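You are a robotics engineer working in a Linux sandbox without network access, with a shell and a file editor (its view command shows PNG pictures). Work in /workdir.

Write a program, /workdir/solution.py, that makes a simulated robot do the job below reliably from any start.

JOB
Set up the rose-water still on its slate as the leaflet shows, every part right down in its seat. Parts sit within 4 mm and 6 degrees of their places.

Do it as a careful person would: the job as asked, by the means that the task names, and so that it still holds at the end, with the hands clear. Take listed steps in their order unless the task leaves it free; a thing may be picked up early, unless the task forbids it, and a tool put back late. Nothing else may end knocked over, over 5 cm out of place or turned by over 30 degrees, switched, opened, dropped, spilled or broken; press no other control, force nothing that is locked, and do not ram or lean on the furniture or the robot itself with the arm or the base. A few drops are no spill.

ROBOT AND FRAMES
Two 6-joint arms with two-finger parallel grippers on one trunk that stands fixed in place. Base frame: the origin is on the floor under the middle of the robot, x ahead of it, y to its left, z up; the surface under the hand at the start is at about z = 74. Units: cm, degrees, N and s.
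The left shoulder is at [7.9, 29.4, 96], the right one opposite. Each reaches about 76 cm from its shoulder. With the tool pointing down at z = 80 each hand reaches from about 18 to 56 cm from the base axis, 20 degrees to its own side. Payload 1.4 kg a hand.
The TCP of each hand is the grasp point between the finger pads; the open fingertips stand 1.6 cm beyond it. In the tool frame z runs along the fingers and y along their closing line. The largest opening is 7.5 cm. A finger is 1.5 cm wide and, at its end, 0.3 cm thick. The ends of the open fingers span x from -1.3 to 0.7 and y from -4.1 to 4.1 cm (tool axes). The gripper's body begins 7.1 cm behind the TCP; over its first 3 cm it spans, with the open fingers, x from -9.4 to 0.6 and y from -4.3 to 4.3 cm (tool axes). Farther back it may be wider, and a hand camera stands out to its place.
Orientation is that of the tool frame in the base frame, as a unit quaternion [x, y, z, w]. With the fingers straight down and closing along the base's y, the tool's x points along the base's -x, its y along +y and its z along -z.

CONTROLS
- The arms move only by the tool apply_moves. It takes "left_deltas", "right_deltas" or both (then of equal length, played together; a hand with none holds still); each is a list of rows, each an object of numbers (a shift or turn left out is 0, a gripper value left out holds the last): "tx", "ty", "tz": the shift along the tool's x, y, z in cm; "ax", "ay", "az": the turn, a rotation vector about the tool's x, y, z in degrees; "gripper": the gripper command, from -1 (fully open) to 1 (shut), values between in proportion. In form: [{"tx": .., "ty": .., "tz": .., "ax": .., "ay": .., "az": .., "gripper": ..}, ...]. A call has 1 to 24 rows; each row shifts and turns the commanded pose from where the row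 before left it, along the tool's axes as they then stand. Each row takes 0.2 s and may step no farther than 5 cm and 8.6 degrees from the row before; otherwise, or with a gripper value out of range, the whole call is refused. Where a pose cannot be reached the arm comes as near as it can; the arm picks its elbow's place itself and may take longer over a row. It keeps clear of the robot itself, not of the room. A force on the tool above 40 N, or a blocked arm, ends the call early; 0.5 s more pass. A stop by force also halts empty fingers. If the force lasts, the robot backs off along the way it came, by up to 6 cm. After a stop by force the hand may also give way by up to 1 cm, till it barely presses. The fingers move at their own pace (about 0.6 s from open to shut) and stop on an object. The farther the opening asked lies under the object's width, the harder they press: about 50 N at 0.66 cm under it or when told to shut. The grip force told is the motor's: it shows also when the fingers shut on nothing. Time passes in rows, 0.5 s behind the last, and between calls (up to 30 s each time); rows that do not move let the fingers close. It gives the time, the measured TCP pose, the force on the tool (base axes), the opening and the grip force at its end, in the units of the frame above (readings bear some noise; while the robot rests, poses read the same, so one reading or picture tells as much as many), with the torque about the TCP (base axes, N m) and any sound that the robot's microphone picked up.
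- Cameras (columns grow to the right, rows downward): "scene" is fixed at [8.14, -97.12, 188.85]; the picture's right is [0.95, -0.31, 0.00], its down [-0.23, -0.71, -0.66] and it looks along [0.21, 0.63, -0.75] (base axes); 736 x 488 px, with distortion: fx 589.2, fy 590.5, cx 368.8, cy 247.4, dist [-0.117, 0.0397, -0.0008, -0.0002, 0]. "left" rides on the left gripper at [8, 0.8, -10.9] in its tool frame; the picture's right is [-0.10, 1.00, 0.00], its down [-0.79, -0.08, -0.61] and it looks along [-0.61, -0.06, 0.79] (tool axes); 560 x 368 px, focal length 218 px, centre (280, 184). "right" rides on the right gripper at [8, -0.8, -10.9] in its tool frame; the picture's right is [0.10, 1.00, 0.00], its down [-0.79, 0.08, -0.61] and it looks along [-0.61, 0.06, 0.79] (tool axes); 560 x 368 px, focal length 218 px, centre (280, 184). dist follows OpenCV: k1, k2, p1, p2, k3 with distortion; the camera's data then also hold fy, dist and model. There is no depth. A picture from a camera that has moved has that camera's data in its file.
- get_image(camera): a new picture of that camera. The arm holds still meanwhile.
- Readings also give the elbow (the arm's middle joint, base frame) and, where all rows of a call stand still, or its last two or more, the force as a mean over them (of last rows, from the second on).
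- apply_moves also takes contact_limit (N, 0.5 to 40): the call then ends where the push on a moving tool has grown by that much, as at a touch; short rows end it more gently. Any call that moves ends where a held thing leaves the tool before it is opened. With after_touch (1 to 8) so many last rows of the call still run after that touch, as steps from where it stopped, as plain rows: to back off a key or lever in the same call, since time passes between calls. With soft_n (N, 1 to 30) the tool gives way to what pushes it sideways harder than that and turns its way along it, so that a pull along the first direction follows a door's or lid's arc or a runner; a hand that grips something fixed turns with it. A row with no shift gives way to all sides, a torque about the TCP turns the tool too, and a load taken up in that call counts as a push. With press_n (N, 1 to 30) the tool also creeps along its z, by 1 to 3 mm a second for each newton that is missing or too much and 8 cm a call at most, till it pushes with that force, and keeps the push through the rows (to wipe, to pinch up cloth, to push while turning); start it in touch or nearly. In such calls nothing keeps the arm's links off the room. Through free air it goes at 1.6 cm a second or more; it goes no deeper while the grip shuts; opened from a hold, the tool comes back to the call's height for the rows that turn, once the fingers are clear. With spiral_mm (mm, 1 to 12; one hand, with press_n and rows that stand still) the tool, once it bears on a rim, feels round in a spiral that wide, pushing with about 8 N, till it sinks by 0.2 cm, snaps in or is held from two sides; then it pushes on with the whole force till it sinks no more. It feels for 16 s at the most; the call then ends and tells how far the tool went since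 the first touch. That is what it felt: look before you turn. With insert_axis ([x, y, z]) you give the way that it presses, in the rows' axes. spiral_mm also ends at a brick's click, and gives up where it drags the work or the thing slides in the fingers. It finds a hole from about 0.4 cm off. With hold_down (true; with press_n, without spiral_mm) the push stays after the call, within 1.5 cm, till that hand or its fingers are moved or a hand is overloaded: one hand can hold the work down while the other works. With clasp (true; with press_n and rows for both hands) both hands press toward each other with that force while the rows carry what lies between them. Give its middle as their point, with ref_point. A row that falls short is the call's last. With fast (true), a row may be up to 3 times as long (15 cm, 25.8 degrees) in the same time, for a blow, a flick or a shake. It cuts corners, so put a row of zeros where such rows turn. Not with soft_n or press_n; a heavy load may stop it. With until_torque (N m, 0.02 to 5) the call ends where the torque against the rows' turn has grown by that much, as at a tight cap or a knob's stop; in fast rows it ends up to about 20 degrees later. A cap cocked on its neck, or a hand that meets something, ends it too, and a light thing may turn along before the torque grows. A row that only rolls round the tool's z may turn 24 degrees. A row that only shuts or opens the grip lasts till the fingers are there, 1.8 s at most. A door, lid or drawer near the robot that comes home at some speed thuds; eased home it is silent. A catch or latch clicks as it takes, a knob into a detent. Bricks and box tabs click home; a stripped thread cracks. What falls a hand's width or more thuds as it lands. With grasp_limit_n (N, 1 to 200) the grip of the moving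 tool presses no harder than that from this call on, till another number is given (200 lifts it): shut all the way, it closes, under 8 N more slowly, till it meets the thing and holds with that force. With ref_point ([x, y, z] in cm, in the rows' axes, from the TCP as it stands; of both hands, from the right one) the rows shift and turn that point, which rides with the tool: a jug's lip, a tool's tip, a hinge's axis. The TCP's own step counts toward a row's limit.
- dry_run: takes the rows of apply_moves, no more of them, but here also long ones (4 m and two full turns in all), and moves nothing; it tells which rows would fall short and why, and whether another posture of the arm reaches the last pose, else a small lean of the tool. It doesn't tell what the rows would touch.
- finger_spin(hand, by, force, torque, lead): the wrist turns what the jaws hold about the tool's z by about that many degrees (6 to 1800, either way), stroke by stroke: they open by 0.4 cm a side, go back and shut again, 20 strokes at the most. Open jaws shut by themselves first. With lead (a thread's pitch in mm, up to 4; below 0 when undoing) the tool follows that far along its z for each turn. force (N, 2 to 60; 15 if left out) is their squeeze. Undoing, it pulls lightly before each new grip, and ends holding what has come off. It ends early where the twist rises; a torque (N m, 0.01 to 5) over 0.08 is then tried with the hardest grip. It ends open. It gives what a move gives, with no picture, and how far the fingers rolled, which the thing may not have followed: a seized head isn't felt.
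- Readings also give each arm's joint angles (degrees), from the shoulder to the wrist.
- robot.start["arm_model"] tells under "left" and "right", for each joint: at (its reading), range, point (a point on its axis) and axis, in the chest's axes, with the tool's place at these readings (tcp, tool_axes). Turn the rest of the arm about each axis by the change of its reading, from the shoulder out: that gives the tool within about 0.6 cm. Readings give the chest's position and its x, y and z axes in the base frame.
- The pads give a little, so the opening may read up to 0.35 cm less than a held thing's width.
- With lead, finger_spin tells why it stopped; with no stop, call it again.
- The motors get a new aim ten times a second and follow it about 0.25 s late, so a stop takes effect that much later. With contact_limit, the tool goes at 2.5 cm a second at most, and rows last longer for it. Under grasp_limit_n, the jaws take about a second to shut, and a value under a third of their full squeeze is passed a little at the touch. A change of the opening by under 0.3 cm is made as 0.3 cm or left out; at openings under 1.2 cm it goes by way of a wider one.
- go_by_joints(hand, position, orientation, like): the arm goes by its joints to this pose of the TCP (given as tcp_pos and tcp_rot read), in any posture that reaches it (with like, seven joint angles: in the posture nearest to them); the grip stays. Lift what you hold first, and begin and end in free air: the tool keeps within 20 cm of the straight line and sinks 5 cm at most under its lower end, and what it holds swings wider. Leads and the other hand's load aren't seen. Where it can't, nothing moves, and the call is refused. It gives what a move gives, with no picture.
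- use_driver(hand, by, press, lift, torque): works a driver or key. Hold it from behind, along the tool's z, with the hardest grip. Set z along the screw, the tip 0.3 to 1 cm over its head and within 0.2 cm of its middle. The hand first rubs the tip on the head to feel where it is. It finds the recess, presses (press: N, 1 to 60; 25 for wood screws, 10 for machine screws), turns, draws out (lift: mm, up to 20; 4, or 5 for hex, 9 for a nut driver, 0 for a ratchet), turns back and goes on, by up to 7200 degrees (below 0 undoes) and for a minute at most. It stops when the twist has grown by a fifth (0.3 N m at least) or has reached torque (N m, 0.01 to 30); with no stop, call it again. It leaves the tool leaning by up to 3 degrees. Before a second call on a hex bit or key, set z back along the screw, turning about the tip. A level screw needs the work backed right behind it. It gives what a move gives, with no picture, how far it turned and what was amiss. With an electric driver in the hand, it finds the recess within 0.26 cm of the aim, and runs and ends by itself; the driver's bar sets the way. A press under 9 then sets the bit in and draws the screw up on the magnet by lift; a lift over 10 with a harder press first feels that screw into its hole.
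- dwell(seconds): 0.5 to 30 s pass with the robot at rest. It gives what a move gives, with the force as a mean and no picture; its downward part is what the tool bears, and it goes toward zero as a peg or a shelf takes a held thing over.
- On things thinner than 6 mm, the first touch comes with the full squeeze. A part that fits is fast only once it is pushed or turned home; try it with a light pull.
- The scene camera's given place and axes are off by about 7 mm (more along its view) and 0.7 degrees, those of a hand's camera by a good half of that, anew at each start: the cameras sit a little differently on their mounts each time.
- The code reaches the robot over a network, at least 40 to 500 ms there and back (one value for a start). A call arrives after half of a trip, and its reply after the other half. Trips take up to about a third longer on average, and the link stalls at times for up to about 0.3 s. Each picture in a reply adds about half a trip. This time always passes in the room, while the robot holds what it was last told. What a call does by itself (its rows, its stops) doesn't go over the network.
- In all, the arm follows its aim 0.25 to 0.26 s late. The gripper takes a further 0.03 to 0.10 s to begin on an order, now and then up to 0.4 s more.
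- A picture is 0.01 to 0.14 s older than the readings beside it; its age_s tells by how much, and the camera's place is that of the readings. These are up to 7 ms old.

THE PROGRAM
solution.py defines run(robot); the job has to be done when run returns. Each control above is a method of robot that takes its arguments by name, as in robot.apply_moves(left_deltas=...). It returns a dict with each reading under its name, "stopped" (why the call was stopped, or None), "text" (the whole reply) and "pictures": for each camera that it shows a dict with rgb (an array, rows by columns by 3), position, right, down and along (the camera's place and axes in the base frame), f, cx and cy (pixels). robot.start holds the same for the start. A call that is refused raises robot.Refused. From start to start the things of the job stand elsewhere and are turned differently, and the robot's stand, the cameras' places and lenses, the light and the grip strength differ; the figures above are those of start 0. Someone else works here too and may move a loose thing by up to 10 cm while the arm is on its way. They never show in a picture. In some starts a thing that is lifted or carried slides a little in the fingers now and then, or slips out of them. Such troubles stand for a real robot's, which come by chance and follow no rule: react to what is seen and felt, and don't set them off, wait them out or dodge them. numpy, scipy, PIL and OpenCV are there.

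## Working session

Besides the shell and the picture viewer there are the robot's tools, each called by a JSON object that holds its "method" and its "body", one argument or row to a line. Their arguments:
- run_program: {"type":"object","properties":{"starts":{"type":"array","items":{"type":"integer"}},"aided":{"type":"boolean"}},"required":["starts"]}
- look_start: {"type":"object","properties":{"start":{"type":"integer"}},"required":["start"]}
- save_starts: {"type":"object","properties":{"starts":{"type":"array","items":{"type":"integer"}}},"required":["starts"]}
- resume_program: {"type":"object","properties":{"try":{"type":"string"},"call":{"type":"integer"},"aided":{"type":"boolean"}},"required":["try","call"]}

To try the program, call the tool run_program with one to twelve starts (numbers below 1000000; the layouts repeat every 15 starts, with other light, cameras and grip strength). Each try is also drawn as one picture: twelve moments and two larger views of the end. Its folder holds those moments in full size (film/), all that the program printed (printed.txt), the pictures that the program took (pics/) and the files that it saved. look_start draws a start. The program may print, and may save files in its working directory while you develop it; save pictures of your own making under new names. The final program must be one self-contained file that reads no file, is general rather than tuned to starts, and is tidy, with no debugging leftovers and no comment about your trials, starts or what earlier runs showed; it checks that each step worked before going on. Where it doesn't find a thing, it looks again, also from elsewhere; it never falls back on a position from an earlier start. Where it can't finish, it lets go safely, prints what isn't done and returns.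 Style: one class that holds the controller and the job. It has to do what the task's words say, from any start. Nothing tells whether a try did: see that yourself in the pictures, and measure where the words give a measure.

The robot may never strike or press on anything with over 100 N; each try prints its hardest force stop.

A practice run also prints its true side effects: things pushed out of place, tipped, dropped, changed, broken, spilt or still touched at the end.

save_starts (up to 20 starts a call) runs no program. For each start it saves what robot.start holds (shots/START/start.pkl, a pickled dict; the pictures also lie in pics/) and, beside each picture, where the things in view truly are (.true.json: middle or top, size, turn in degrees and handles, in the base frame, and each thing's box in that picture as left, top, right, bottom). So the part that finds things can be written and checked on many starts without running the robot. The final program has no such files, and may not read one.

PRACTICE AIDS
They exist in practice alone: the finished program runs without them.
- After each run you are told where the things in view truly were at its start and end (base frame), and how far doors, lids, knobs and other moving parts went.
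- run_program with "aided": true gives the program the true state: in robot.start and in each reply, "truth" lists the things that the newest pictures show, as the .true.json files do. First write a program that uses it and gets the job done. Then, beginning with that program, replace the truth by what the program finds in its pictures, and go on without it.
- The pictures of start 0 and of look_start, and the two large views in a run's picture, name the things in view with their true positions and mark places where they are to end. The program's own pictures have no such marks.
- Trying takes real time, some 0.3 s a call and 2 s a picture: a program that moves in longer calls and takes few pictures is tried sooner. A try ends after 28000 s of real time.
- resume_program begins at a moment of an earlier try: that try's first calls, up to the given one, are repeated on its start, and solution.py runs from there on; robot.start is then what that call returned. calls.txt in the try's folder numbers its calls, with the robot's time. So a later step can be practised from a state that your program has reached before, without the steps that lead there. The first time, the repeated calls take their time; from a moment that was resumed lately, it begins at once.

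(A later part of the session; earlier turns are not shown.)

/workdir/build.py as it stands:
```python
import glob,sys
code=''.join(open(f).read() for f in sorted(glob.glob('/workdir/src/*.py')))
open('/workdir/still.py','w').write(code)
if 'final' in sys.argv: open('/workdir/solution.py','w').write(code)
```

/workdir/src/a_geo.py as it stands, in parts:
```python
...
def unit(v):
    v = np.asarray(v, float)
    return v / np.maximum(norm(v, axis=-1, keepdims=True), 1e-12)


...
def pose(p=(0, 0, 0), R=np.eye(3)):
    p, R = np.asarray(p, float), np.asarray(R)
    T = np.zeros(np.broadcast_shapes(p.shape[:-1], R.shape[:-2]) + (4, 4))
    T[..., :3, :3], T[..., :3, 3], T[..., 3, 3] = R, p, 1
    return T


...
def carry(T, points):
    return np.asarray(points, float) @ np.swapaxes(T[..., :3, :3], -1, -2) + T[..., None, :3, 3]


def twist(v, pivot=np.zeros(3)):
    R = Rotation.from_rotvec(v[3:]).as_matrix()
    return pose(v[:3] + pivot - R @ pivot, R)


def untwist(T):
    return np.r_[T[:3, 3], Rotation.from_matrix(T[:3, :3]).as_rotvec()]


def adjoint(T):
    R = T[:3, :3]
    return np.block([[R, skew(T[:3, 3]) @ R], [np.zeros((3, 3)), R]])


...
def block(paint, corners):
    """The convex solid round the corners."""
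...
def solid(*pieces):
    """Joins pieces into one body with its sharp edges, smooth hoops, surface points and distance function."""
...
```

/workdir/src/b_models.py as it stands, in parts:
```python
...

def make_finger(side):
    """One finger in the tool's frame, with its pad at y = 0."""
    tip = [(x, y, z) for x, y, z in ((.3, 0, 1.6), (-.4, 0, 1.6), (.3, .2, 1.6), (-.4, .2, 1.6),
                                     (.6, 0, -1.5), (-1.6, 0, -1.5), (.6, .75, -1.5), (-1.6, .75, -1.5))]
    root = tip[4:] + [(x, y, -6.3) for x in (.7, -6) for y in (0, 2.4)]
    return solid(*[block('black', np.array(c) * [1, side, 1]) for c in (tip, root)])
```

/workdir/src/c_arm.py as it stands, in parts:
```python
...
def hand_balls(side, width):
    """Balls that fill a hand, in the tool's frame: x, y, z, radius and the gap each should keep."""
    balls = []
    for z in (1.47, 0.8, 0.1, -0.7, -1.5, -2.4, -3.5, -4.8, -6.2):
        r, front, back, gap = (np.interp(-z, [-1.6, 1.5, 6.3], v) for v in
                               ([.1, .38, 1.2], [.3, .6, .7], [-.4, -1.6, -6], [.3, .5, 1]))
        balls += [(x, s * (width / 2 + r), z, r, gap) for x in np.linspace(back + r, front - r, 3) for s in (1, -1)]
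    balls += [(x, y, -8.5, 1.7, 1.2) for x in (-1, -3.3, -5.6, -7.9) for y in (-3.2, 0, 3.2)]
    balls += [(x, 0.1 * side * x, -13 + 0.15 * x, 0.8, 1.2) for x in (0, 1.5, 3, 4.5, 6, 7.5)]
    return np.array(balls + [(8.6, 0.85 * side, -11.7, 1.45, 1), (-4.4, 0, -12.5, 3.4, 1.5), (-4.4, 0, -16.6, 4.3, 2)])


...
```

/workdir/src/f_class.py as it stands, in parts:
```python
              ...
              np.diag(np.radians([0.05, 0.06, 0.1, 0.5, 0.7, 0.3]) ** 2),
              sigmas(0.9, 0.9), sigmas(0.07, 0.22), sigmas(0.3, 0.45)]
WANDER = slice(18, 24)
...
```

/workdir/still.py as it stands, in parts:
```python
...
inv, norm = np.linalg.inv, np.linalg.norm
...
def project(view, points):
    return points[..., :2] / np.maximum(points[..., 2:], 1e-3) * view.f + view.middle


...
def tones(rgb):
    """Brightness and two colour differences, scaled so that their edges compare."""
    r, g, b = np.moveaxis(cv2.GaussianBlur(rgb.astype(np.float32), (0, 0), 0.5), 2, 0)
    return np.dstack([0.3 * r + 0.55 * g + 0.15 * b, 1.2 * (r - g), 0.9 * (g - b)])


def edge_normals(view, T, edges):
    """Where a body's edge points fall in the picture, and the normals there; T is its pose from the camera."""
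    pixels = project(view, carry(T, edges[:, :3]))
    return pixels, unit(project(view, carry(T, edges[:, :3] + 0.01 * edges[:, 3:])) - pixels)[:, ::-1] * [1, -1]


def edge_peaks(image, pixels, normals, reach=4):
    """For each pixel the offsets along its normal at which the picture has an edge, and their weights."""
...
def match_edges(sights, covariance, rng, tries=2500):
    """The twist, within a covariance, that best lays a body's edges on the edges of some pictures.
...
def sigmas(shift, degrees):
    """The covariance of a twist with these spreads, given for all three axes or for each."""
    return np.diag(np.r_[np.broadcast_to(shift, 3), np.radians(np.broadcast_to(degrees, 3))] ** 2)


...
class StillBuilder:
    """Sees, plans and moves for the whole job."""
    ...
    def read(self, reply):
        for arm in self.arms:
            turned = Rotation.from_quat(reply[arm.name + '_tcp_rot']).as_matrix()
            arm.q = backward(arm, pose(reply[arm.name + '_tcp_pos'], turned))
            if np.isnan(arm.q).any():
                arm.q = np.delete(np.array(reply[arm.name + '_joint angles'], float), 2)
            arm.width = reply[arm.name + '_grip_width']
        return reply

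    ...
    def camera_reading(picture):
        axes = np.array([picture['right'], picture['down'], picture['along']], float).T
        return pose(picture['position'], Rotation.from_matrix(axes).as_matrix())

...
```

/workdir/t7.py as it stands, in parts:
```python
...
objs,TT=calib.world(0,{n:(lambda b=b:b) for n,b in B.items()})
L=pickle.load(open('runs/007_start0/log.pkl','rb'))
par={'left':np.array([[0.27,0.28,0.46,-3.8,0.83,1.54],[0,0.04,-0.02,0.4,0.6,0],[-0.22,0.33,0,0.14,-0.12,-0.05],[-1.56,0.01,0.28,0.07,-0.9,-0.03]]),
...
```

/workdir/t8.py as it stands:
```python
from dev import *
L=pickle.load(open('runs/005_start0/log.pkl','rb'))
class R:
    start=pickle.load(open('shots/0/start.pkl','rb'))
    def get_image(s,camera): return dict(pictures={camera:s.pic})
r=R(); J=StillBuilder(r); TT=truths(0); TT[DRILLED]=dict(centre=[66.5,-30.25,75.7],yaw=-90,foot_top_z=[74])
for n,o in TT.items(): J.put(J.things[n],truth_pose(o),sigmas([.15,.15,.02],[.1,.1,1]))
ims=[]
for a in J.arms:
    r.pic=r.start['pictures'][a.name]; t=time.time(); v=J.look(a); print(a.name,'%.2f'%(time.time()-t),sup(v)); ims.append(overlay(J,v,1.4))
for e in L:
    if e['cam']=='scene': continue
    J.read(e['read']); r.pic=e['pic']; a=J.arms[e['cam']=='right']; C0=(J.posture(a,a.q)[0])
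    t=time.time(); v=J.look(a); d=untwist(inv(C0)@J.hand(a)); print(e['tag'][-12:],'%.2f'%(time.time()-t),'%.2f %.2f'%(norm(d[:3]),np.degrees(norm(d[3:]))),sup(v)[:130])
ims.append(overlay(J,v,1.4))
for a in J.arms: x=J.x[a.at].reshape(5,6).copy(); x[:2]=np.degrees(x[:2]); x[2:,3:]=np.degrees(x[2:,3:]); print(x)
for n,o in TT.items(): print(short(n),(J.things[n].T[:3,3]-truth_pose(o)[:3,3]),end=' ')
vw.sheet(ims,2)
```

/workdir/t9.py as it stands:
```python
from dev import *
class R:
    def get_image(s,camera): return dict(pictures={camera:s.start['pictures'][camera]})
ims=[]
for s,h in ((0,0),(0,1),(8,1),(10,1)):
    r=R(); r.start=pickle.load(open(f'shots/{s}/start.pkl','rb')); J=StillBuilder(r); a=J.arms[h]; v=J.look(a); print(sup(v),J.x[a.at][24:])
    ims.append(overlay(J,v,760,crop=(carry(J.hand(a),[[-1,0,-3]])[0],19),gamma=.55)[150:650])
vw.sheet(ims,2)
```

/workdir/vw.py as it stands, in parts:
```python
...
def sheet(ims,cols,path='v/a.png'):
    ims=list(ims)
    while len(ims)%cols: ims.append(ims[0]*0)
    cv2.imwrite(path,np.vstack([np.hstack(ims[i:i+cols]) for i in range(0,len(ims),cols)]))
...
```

View /workdir/v/a.png

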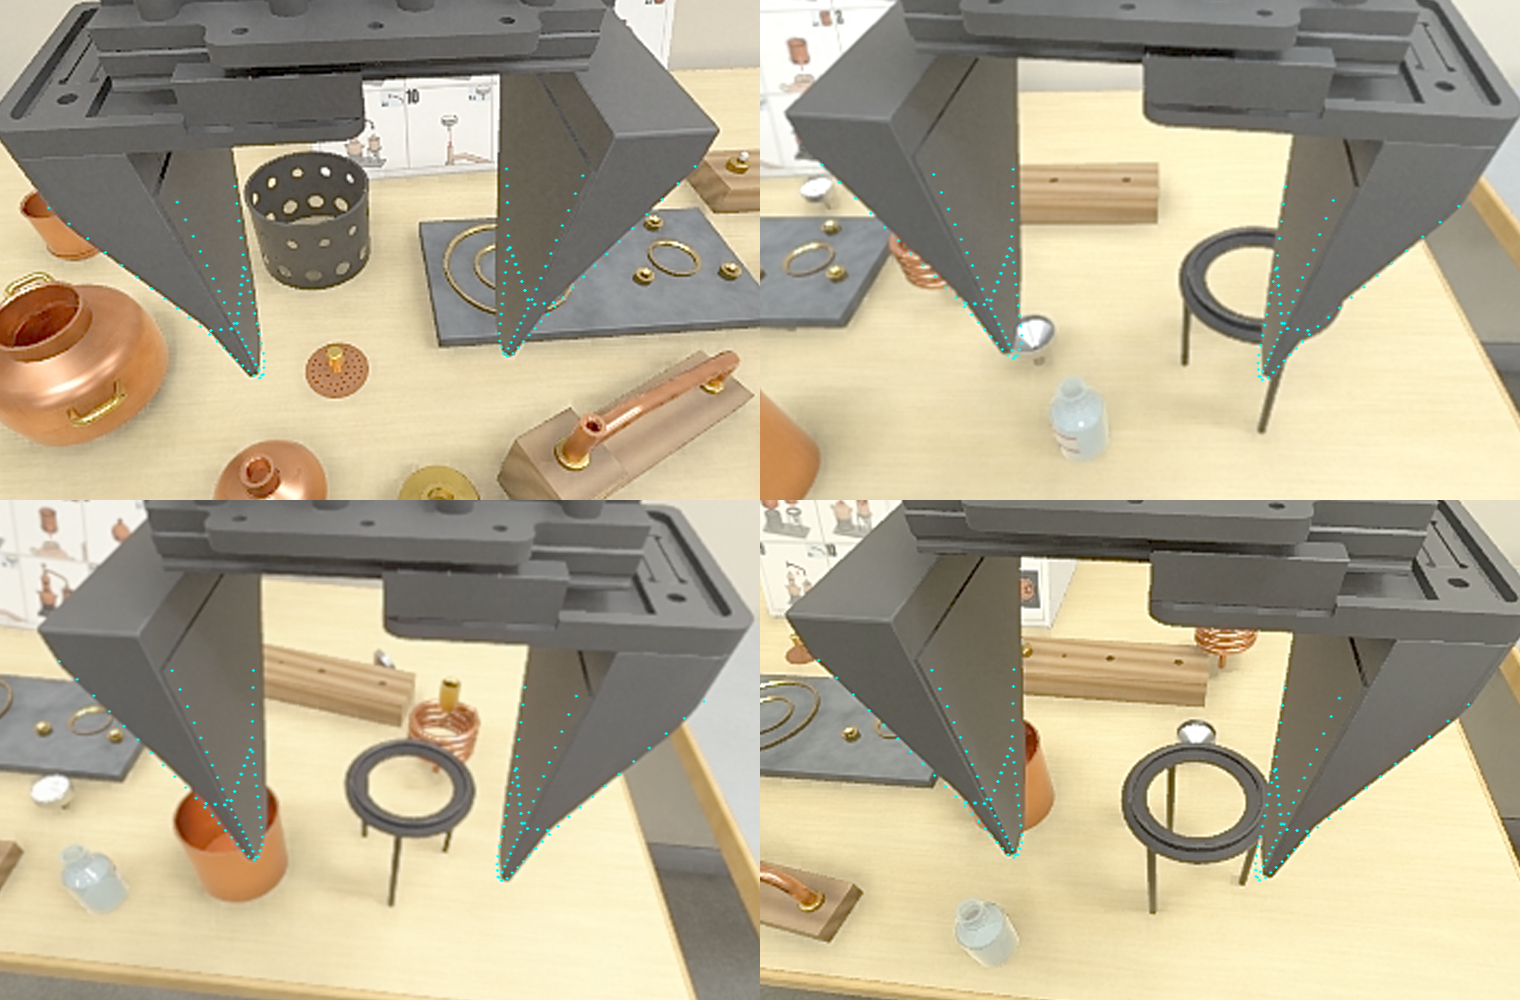

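```bash
cd /workdir && cat > t10.py <<'E'
from dev import *
from scipy.optimize import least_squares
D=[]
def add(p,r,h,key):
    H=pose(r[h+'_tcp_pos'],Rotation.from_quat(r[h+'_tcp_rot']).as_matrix()); M=inv(H)@StillBuilder.camera_reading(p)
    D.append(Record(M=M,w=r[h+'_grip_width'],key=key,f=p['f'],middle=np.array([p['cx'],p['cy']])-.5,tones=tones(p['rgb']),rgb=p['rgb'],maps={},size=np.array([560,368])))
for s in range(15):
    r=pickle.load(open(f'shots/{s}/start.pkl','rb'))
    for i,h in enumerate(('left','right')): add(r['pictures'][h],r,h,2*s+i)
for e in pickle.load(open('runs/007_start0/log.pkl','rb')):
    if e['cam']=='right' and e['tag'].startswith('own') : add(e['pic'],e['read'],'right',1)
zs=np.array([1.5,.8,-.5,-1.5,-3,-5.6])
g0=np.array([[.3,.4,.5,.6,.63,.68],[-.45,-.7,-1.2,-1.6,-2.9,-5.3],[.22,.35,.58,.75,1.25,2.15]])
t=np.arange(1.35,-5.6,-.15)
def edges(g,w):
    xf,xb,th=(np.interp(-t,-zs,v) for v in g[:18].reshape(3,6)); out=[]
    for s in (1,-1):
        for k,(x,y) in enumerate(((xb,0*t),(xf,0*t),(xf,th))):
            P=np.c_[x,s*(w/2+y),t]; P=np.c_[P,unit(np.gradient(P,axis=0))]
            out.append(P if w>2 or k==2 else P[:0])
        out.append(np.array([[g[0],s*(w/2+g[12]*a),g[18],0,1,0] for a in (.3,.5,.7)]+[[g[0]*a+g[6]*(1-a),s*w/2,g[18],1,0,0] for a in (.3,.5,.7)]))
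    return np.vstack(out)
g=np.r_[g0.ravel(),1.6]; m=np.zeros((30,6)); rng=np.random.default_rng(0); C=sigmas(.3,.45)
for it in range(7):
    for d in D:
        E=edges(g,d.w)
        if it in (0,2,4) and d.w>7:
            T=inv(d.M); A=-adjoint(d.M); f=match_edges([(d,T,E)],A@C@A.T*2,rng,5000); m[d.key]=untwist(inv(d.M)@twist(-f)@d.M)
        T=inv(d.M@twist(m[d.key])); d.px,d.n=edge_normals(d,T,E); off,wt=edge_peaks(d.tones,d.px,d.n,5)
        sc=wt*np.exp(-.5*(off/(2.5 if it<4 else 1.2))**2); b=sc.argmax(1); d.off=off[np.arange(len(b)),b]; d.wt=np.sqrt(sc.max(1))
    def res(x):
        g=x[:19]; m=x[19:].reshape(30,6); out=[(m/np.sqrt(np.diag(C))).ravel(),(g[:18]-g0.ravel())/.3,[(g[18]-1.6)/.03]]
        for d in D: out.append(d.wt*(((project(d,carry(inv(d.M@twist(m[d.key])),edges(g,d.w)[:,:3]))-d.px)*d.n).sum(1)-d.off)/.7)
        return np.concatenate(out)
    r=least_squares(res,np.r_[g,m.ravel()],loss='soft_l1',max_nfev=5); g=r.x[:19]; m=r.x[19:].reshape(30,6)
    print(it,r.cost,np.mean([d.wt**2 for d in D[:30]]),m.mean(0),m.std(0))
print(g[:18].reshape(3,6),g[18]); print(m[:2]); print(np.mean([d.wt**2 for d in D[:30]],0)[:150].round(1)); print(np.mean([d.wt**2 for d in D[:30]],1))
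ims=[]
for d in [D[i] for i in (0,1,17,21,-3,-1)]:
    im=cv2.resize(((d.rgb[130:280,170:400,::-1]/255.)**.55*255).astype(np.uint8),None,fx=3.3,fy=3.3,interpolation=cv2.INTER_CUBIC)
    for u in (project(d,carry(inv(d.M@twist(m[d.key])),edges(g,d.w)[::2,:3]))-[170,130]+.5)*3.3-.5: cv2.circle(im,(int(u[0]*16),int(u[1]*16)),13,(255,255,0),-1,cv2.LINE_AA,4)
    ims.append(im[::-1,::-1])
vw.sheet(ims,2)
E
time python3 t10.py
```

```text
0 2451.4718895755104 0.4482809764544724 [ 0.    0.37 -0.4   0.    0.   -0.  ] [0.23 0.21 0.37 0.01 0.01 0.  ]
1 1152.662597822765 0.4990491118927328 [ 0.01  0.36 -0.38  0.    0.   -0.  ] [0.24 0.21 0.37 0.01 0.01 0.  ]
2 1004.8813287706915 0.5239315690972063 [ 0.05  0.11 -0.12 -0.   -0.   -0.  ] [0.27 0.2  0.38 0.01 0.01 0.  ]
3 1008.1749491320589 0.5341502493399054 [ 0.06  0.04 -0.02  0.   -0.   -0.  ] [0.27 0.2  0.38 0.01 0.01 0.  ]
4 487.4591499251193 0.5134141209863234 [ 0.05 -0.01  0.05  0.   -0.   -0.  ] [0.27 0.2  0.38 0.01 0.01 0.  ]
5 498.965636881518 0.527226291649355 [ 0.05 -0.03  0.08  0.   -0.   -0.  ] [0.27 0.2  0.38 0.01 0.01 0.  ]
6 506.40356999383914 0.5268700781533051 [ 0.05 -0.04  0.09  0.   -0.   -0.  ] [0.27 0.2  0.38 0.01 0.01 0.  ]
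[[ 0.63  0.66  0.73  0.84  0.98  1.24]
 [-0.38 -1.08 -2.09 -2.69 -3.64 -5.5 ]
 [ 0.27  0.37  0.55  0.64  1.12  1.89]] 1.4934103014916296
[[-0.46  0.29 -0.17 -0.    0.01 -0.  ]
 [-0.14  0.04 -0.12  0.01 -0.01 -0.01]]
[0.7 0.8 0.8 0.7 0.7 0.7 0.7 0.7 0.8 0.8 0.8 0.7 0.7 0.7 0.7 0.7 0.7 0.7 0.7 0.7 0.7 0.6 0.7 0.7 0.7 0.7 0.7 0.6 0.7 0.7 0.7 0.7 0.6 0.5 0.4 0.4 0.4 0.4 0.4 0.3 0.2 0.1 0.1 0.  0.  0.  0.  0.1 0.1
 0.1 0.3 0.3 0.4 0.5 0.5 0.5 0.5 0.5 0.4 0.5 0.5 0.4 0.4 0.4 0.4 0.4 0.4 0.4 0.4 0.4 0.4 0.4 0.4 0.4 0.3 0.3 0.3 0.3 0.3 0.3 0.3 0.3 0.3 0.3 0.3 0.3 0.2 0.3 0.3 0.2 0.3 0.2 0.2 0.2 0.7 0.8 0.8 0.8
 0.8 0.8 0.8 0.7 0.7 0.7 0.7 0.7 0.7 0.7 0.7 0.7 0.7 0.8 0.8 0.8 0.8 0.8 0.8 0.8 0.8 0.7 0.8 0.8 0.8 0.8 0.7 0.7 0.8 0.7 0.7 0.7 0.7 0.7 0.7 0.7 0.7 0.8 0.8 0.8 0.8 0.7 0.6 0.4 0.5 0.7 0.7 0.7 0.7
 0.8 0.7 0.7]
[0.53 0.46 0.53 0.6  0.48 0.55 0.5  0.52 0.52 0.49 0.41 0.57 0.53 0.56 0.57 0.51 0.51 0.55 0.49 0.53 0.54 0.61 0.47 0.49 0.56 0.58 0.58 0.48 0.54 0.53]
real	1m15.681s
user	1m21.779s
sys	0m0.961s
```

View /workdir/v/a.png

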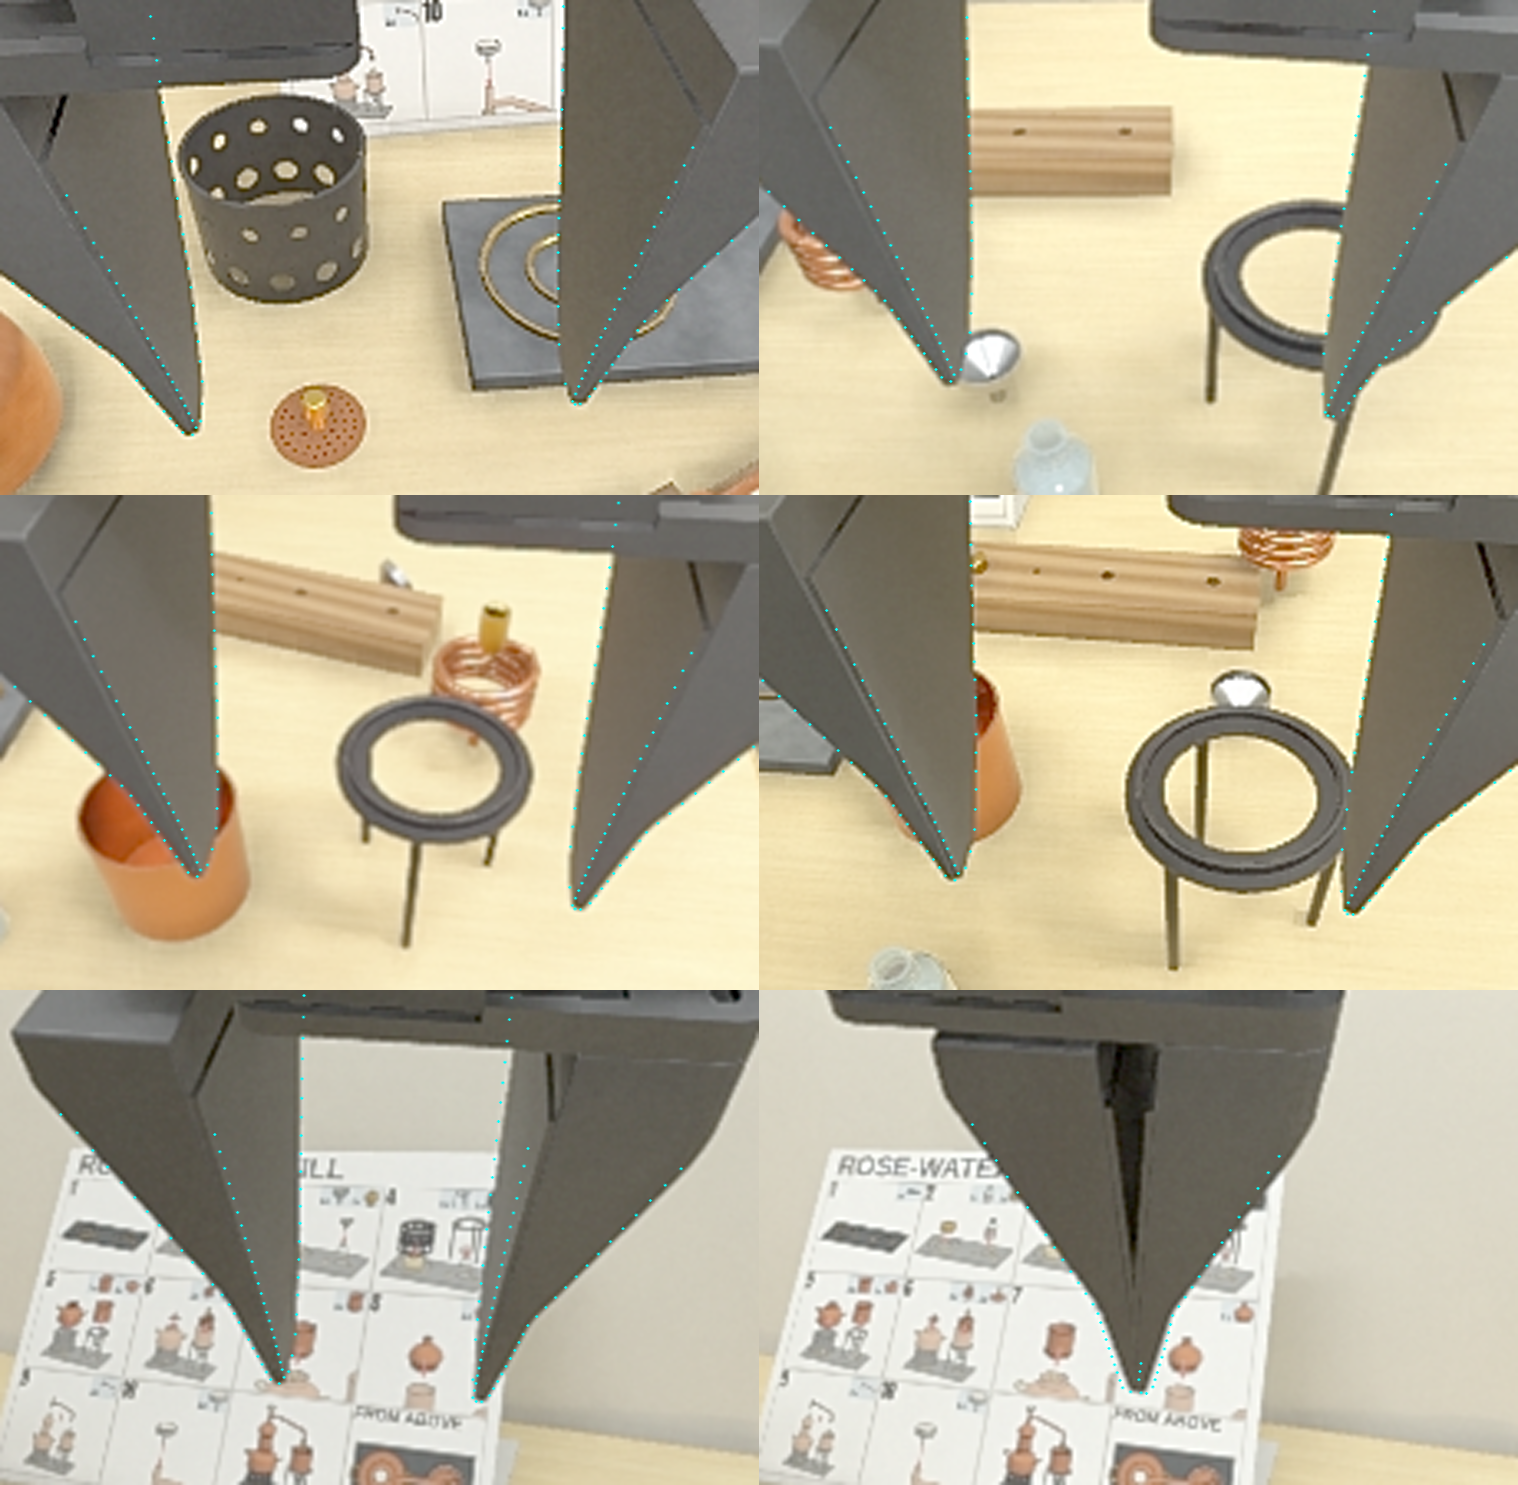

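```bash
cd /workdir && python3 - <<'E'
s=open('t10.py').read()
s=s.replace("g0=np.array([[.3,.4,.5,.6,.63,.68],[-.45,-.7,-1.2,-1.6,-2.9,-5.3],[.22,.35,.58,.75,1.25,2.15]])","g0=np.array([[.6,.6,.6,.62,.62,.62],[-.4,-1,-2,-2.6,-3.6,-5.5],[.27,.37,.55,.66,1.2,2.05]])")
s=s.replace("out=[]\n    for s in (1,-1):","out=[]; yi=np.interp(-t,[-1.5,1.5,5.6],g[19:22])\n    for s in (1,-1):")
s=s.replace("((xb,0*t),(xf,0*t),(xf,th))","((xb,yi),(xf,yi),(xf,th))").replace("P if w>2 or k==2 else P[:0]","P[t>-3.6] if w>2 and k==0 else P if w>2 or k==2 else P[:0]")
s=s.replace("g=np.r_[g0.ravel(),1.6]","g=np.r_[g0.ravel(),1.55,0,.02,.2]").replace("x[:19]","x[:22]").replace("x[19:]","x[22:]")
s=s.replace("(g[:18]-g0.ravel())/.3,[(g[18]-1.6)/.03]","(g[:18]-g0.ravel())/np.repeat([.05,.4,.4],6),[(g[18]-1.6)/.03],g[19:22]/[.05,.1,.3]")
s=s.replace("g[18]); print","g[18:]); print").replace("for d in D: out.append(d.wt*","for i,d in enumerate(D): out.append((1+2*(i>=30))*d.wt*").replace("np.mean([d.wt**2 for d in D[:30]],0)[:150].round(1)","[d.w for d in D[30:]]")
open('t10.py','w').write(s)
E
python3 t10.py
```

```text
0 3096.235531361453 0.514108749216246 [ 0.02  0.57 -0.08  0.03  0.   -0.  ] [0.28 0.22 0.37 0.   0.   0.  ]
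1 1931.2403579507366 0.5341037878291948 [ 0.03  0.52 -0.07  0.02  0.   -0.  ] [0.29 0.22 0.37 0.   0.   0.  ]
2 1998.9884371587011 0.5395931742162747 [ 0.06 -0.16 -0.01 -0.02 -0.   -0.  ] [0.29 0.23 0.39 0.01 0.01 0.  ]
3 1847.1716839641804 0.5299879677247902 [ 0.05 -0.16 -0.01 -0.02 -0.   -0.  ] [0.29 0.23 0.39 0.01 0.01 0.  ]
4 1017.3391063372162 0.5008844805251915 [ 0.04  0.1   0.06 -0.   -0.   -0.  ] [0.29 0.22 0.38 0.   0.   0.  ]
5 951.61686322633 0.5194032402346147 [ 0.04  0.09  0.05 -0.   -0.   -0.  ] [0.3  0.23 0.38 0.   0.   0.  ]
6 930.0619023860726 0.5155050327762081 [ 0.05  0.1   0.03 -0.   -0.   -0.  ] [0.3  0.23 0.38 0.   0.   0.  ]
[[ 0.53  0.65  0.61  0.64  0.63  0.69]
 [ 1.84 -0.72 -2.09 -2.92 -4.28 -6.57]
 [ 0.22  0.27  0.53  0.7   1.35  2.36]] [ 1.33 -0.1   0.05  0.3 ]
[[-0.36  0.46 -0.23 -0.    0.   -0.01]
 [-0.22 -0.02 -0.15 -0.01 -0.   -0.  ]]
[7.5, 5.61, 3.8, 1.89, 0.0]
[0.51 0.41 0.53 0.58 0.47 0.54 0.49 0.52 0.51 0.47 0.41 0.56 0.52 0.56 0.55 0.49 0.51 0.55 0.48 0.52 0.53 0.6  0.46 0.48 0.56 0.57 0.56 0.48 0.53 0.52]
```

```bash
cd /workdir && python3 - <<'E'
s=open('t10.py').read()
s=s.replace("g0=np.array([[.6,.6,.6,.62,.62,.62],[-.4,-1,-2,-2.6,-3.6,-5.5],[.27,.37,.55,.66,1.2,2.05]])","g0=np.array([[.63,.66,.73,.84,.98,1.24],[-.38,-1.08,-2.09,-2.69,-3.64,-5.5],[.27,.37,.55,.64,1.12,1.89]])")
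s=s.replace("1.55,0,.02,.2]","1.5,0,0,0]").replace("it in (0,2,4)","it in (0,)").replace("np.repeat([.05,.4,.4],6)","np.repeat([.3,.3,.3],6),(g[:6]-.62)/.1")
open('t10.py','w').write(s)
E
python3 t10.py
```

```text
0 1643.2780360210513 0.5651630892388761 [ 0.04 -0.08  0.12 -0.   -0.   -0.  ] [0.28 0.21 0.38 0.   0.   0.  ]
1 1649.4771636511837 0.5592621860562216 [ 0.05 -0.01  0.13 -0.   -0.   -0.  ] [0.3  0.23 0.38 0.   0.   0.  ]
2 1682.9993802430308 0.553866655625554 [ 0.05  0.03  0.06 -0.   -0.   -0.  ] [0.3  0.23 0.38 0.   0.01 0.  ]
3 1603.3405844708427 0.5443328860184544 [ 0.05  0.05  0.04 -0.   -0.   -0.  ] [0.3  0.23 0.38 0.   0.01 0.  ]
4 987.035236132818 0.5161414124945527 [ 0.05  0.05  0.02 -0.   -0.   -0.  ] [0.31 0.23 0.38 0.   0.   0.  ]
5 947.2833844172973 0.5158458186423713 [ 0.04  0.06  0.01 -0.   -0.   -0.  ] [0.31 0.23 0.38 0.   0.   0.  ]
6 915.4751668422415 0.5131411441849074 [ 0.05  0.06  0.   -0.   -0.   -0.  ] [0.3  0.23 0.38 0.   0.   0.  ]
[[ 0.58  0.7   0.66  0.69  0.68  0.73]
 [ 1.73 -0.67 -2.04 -2.87 -4.23 -6.52]
 [ 0.21  0.27  0.54  0.7   1.35  2.37]] [ 1.33 -0.1   0.05  0.3 ]
[[-0.38  0.42 -0.27 -0.    0.   -0.01]
 [-0.22 -0.06 -0.18 -0.01 -0.   -0.  ]]
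[7.5, 5.61, 3.8, 1.89, 0.0]
[0.51 0.4  0.52 0.58 0.47 0.54 0.49 0.51 0.51 0.47 0.41 0.56 0.52 0.56 0.55 0.49 0.5  0.55 0.47 0.51 0.53 0.6  0.46 0.48 0.55 0.57 0.56 0.47 0.53 0.52]
```

```bash
cd /workdir && python3 - <<'E'
s=open('src/b_models.py').read()
a=s.index('def make_finger')
s=s[:a]+'''def make_finger(side):
    """One finger in the tool's frame, with its pad at y = 0."""
    cuts = [[(x, side * y, z) for x in across for y in through] for z, across, through in (
        (1.38, (0, .6), (-.08, .21)), (.8, (-.67, .68), (-.06, .28)), (-1.5, (-2.92, .68), (.05, .71)),
        (-6.3, (-7.1, .72), (.34, 2.65)))]
    finger = solid(*[block('black', a + b) for a, b in zip(cuts, cuts[1:])])
    finger.creases = finger.creases[(abs(finger.creases[:, 5]) > 0.1) | (finger.creases[:, 2] > 1.3)]
    return finger


'''
open('src/b_models.py','w').write(s)
s=open('src/c_arm.py').read()
s=s.replace("([.1, .38, 1.2], [.3, .6, .7], [-.4, -1.6, -6], [.3, .5, 1])","([.13, .38, 1.3], [.62, .7, .7], [-.2, -2.9, -7.1], [.3, .5, 1])")
open('src/c_arm.py','w').write(s)
s=open('src/f_class.py').read()
s=s.replace("sigmas(0.3, 0.45)]","sigmas(0.35, 0.45)]")
open('src/f_class.py','w').write(s)
E
python3 build.py && python3 t9.py && python3 t8.py | cut -c1-150 | tail -32
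```

```text
l+ 0.75/55 l- 0.61/55 [-0.3   0.4  -0.18 -0.   -0.   -0.  ]
r+ 0.73/56 r- 0.63/54 [-0.27  0.1  -0.15  0.   -0.   -0.  ]
r+ 0.73/56 r- 0.72/54 [-0.23 -0.07 -0.21  0.    0.    0.  ]
r+ 0.74/56 r- 0.69/57 [-0.09  0.1   0.31  0.    0.    0.  ]
 bottle side 0.48 0.21 0.31 l+ 0.56/8 l- 0.50/18 r+ 0.73/56 r- 0.74/54 base 0.68/71 ring 0.77/7 trip 0.75/415 pot 0.74/69 dril 0.72/36 step 0.61/40 pi
g bottle mid 0.37 0.12 0.17 r+ 0.65/56 r- 0.70/54 base 0.64/116 trip 0.69/220 dril 0.74/55 coil 0.65/155 bott 0.51/96 ther 0.67/20 cone 0.70/47 hold 0
g bottle top 0.47 0.07 0.16 r+ 0.63/56 r- 0.68/54 base 0.75/83 ring 0.80/30 trip 0.62/177 boil 0.79/14 pot 0.64/104 step 0.78/40 pipe 0.71/43 colu 0.5
 tripod side 0.40 0.09 0.21 r+ 0.72/56 r- 0.73/54 base 0.64/41 trip 0.74/282 dril 0.75/54 coil 0.68/146 bott 0.57/94 ther 0.68/13 cone 0.57/7 hold 0.5
k tripod mid 0.36 0.10 0.14 r+ 0.66/56 r- 0.71/54 trip 0.64/395 dril 0.78/86 coil 0.64/68 cone 0.71/21 hold 0.61/21
k tripod top 0.35 0.04 0.09 r+ 0.71/56 r- 0.70/54 trip 0.62/390 dril 0.76/93 coil 0.63/65 hold 0.66/23
ip cone side 0.42 0.11 0.24 r+ 0.72/56 r- 0.72/54 base 0.56/52 trip 0.64/167 pot 0.66/50 dril 0.77/50 coil 0.68/124 bott 0.59/85 ther 0.33/2 cone 0.60
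rip cone mid 0.46 0.10 0.41 r+ 0.55/56 r- 0.64/54 base 0.68/117 ring 0.61/14 boil 0.68/48 pot 0.72/80 dril 0.77/90 step 0.77/54 pipe 0.70/60 helm 0.64
rip cone top 0.38 0.11 0.11 r+ 0.67/56 r- 0.71/54 trip 0.67/130 dril 0.79/62 coil 0.68/170 bott 0.49/91 cone 0.62/105 hold 0.77/10
ng coil side 0.40 0.19 0.26 r+ 0.69/56 r- 0.75/54 base 0.64/218 ring 0.75/26 pot 0.73/47 dril 0.78/79 coil 0.71/211 ther 0.59/12 cone 0.69/91
ing coil mid 0.37 0.07 0.08 r+ 0.64/56 r- 0.74/54 base 0.74/419 ring 0.78/47 dril 0.79/109 step 0.79/9 coil 0.65/223 ther 0.68/16 hold 0.67/13
ing coil top 0.14 0.05 0.13 r+ 0.67/56 r- 0.73/54 base 0.74/428 ring 0.78/42 dril 0.78/117 coil 0.64/249 ther 0.68/18 hold 0.69/14
slateR side 0.43 0.10 0.23 l+ 0.36/14 l- 0.59/15 r+ 0.56/56 r- 0.65/54 base 0.64/384 ring 0.72/19 boil 0.71/61 dril 0.82/22 step 0.75/79 pipe 0.68/101
slateR mid 0.37 0.02 0.12 r+ 0.73/56 r- 0.72/54 base 0.66/664 ring 0.78/91 dril 0.74/68 colu 0.72/18 siev 0.61/5 ther 0.70/26 hold 0.64/39
slateR top 0.13 0.04 0.08 r+ 0.75/56 r- 0.75/54 base 0.66/643 ring 0.79/97 dril 0.75/70 colu 0.69/22 ther 0.72/26 hold 0.67/43
mometer side 0.35 0.09 0.10 r+ 0.77/56 r- 0.76/54 base 0.61/497 ring 0.80/107 dril 0.78/59 ther 0.65/35 hold 0.64/47
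rmometer mid 0.12 0.11 0.24 r+ 0.77/56 r- 0.71/54 base 0.58/356 ring 0.73/104 dril 0.08/37 colu 0.54/19 ther 0.47/37 hold 0.13/41
 holder side 0.30 0.15 0.17 r+ 0.70/56 r- 0.75/54 base 0.84/18 dril 0.79/168 coil 0.64/113 ther 0.59/33 hold 0.68/29
k holder mid 0.27 0.24 0.41 r+ 0.67/56 r- 0.75/54 dril 0.78/143 ther 0.69/68 hold 0.70/37
grip 0.24 0.18 0.41 l+ 0.79/54 l- 0.78/55 r+ 0.64/18 trip 0.61/42
grip 0.09 0.15 0.11 l+ 0.79/54 l- 0.80/55 r+ 0.74/18
[[ 0.14  0.11  0.28 -3.86  0.95  1.16]
 [ 0.    0.04  0.05  0.15 -0.06  0.  ]
 [-1.43  0.05  0.14 -0.08 -0.72 -0.16]
 [-0.03  0.02  0.   -0.21 -0.19 -0.03]
 [-0.36  0.46 -0.18  0.23  0.06 -0.25]]
[[-0.45  0.55 -0.21 -2.63 -4.99  2.  ]
 [ 0.    0.06  0.07  0.36  0.71  0.  ]
 [-1.14 -0.73 -0.41 -0.71 -1.7  -0.75]
 [ 0.03  0.03  0.05 -0.    0.02 -0.01]
 [-0.23  0.07 -0.19 -0.16 -0.26 -0.2 ]]
burn [0.03 0.04 0.01] hold [-0.02  0.   -0.01] ring [-0.05 -0.03  0.  ] boil [-0.02 -0.03  0.01] siev [ 0.03  0.06 -0.01] colu [ 0.03 -0.04 -0.02] hel
```

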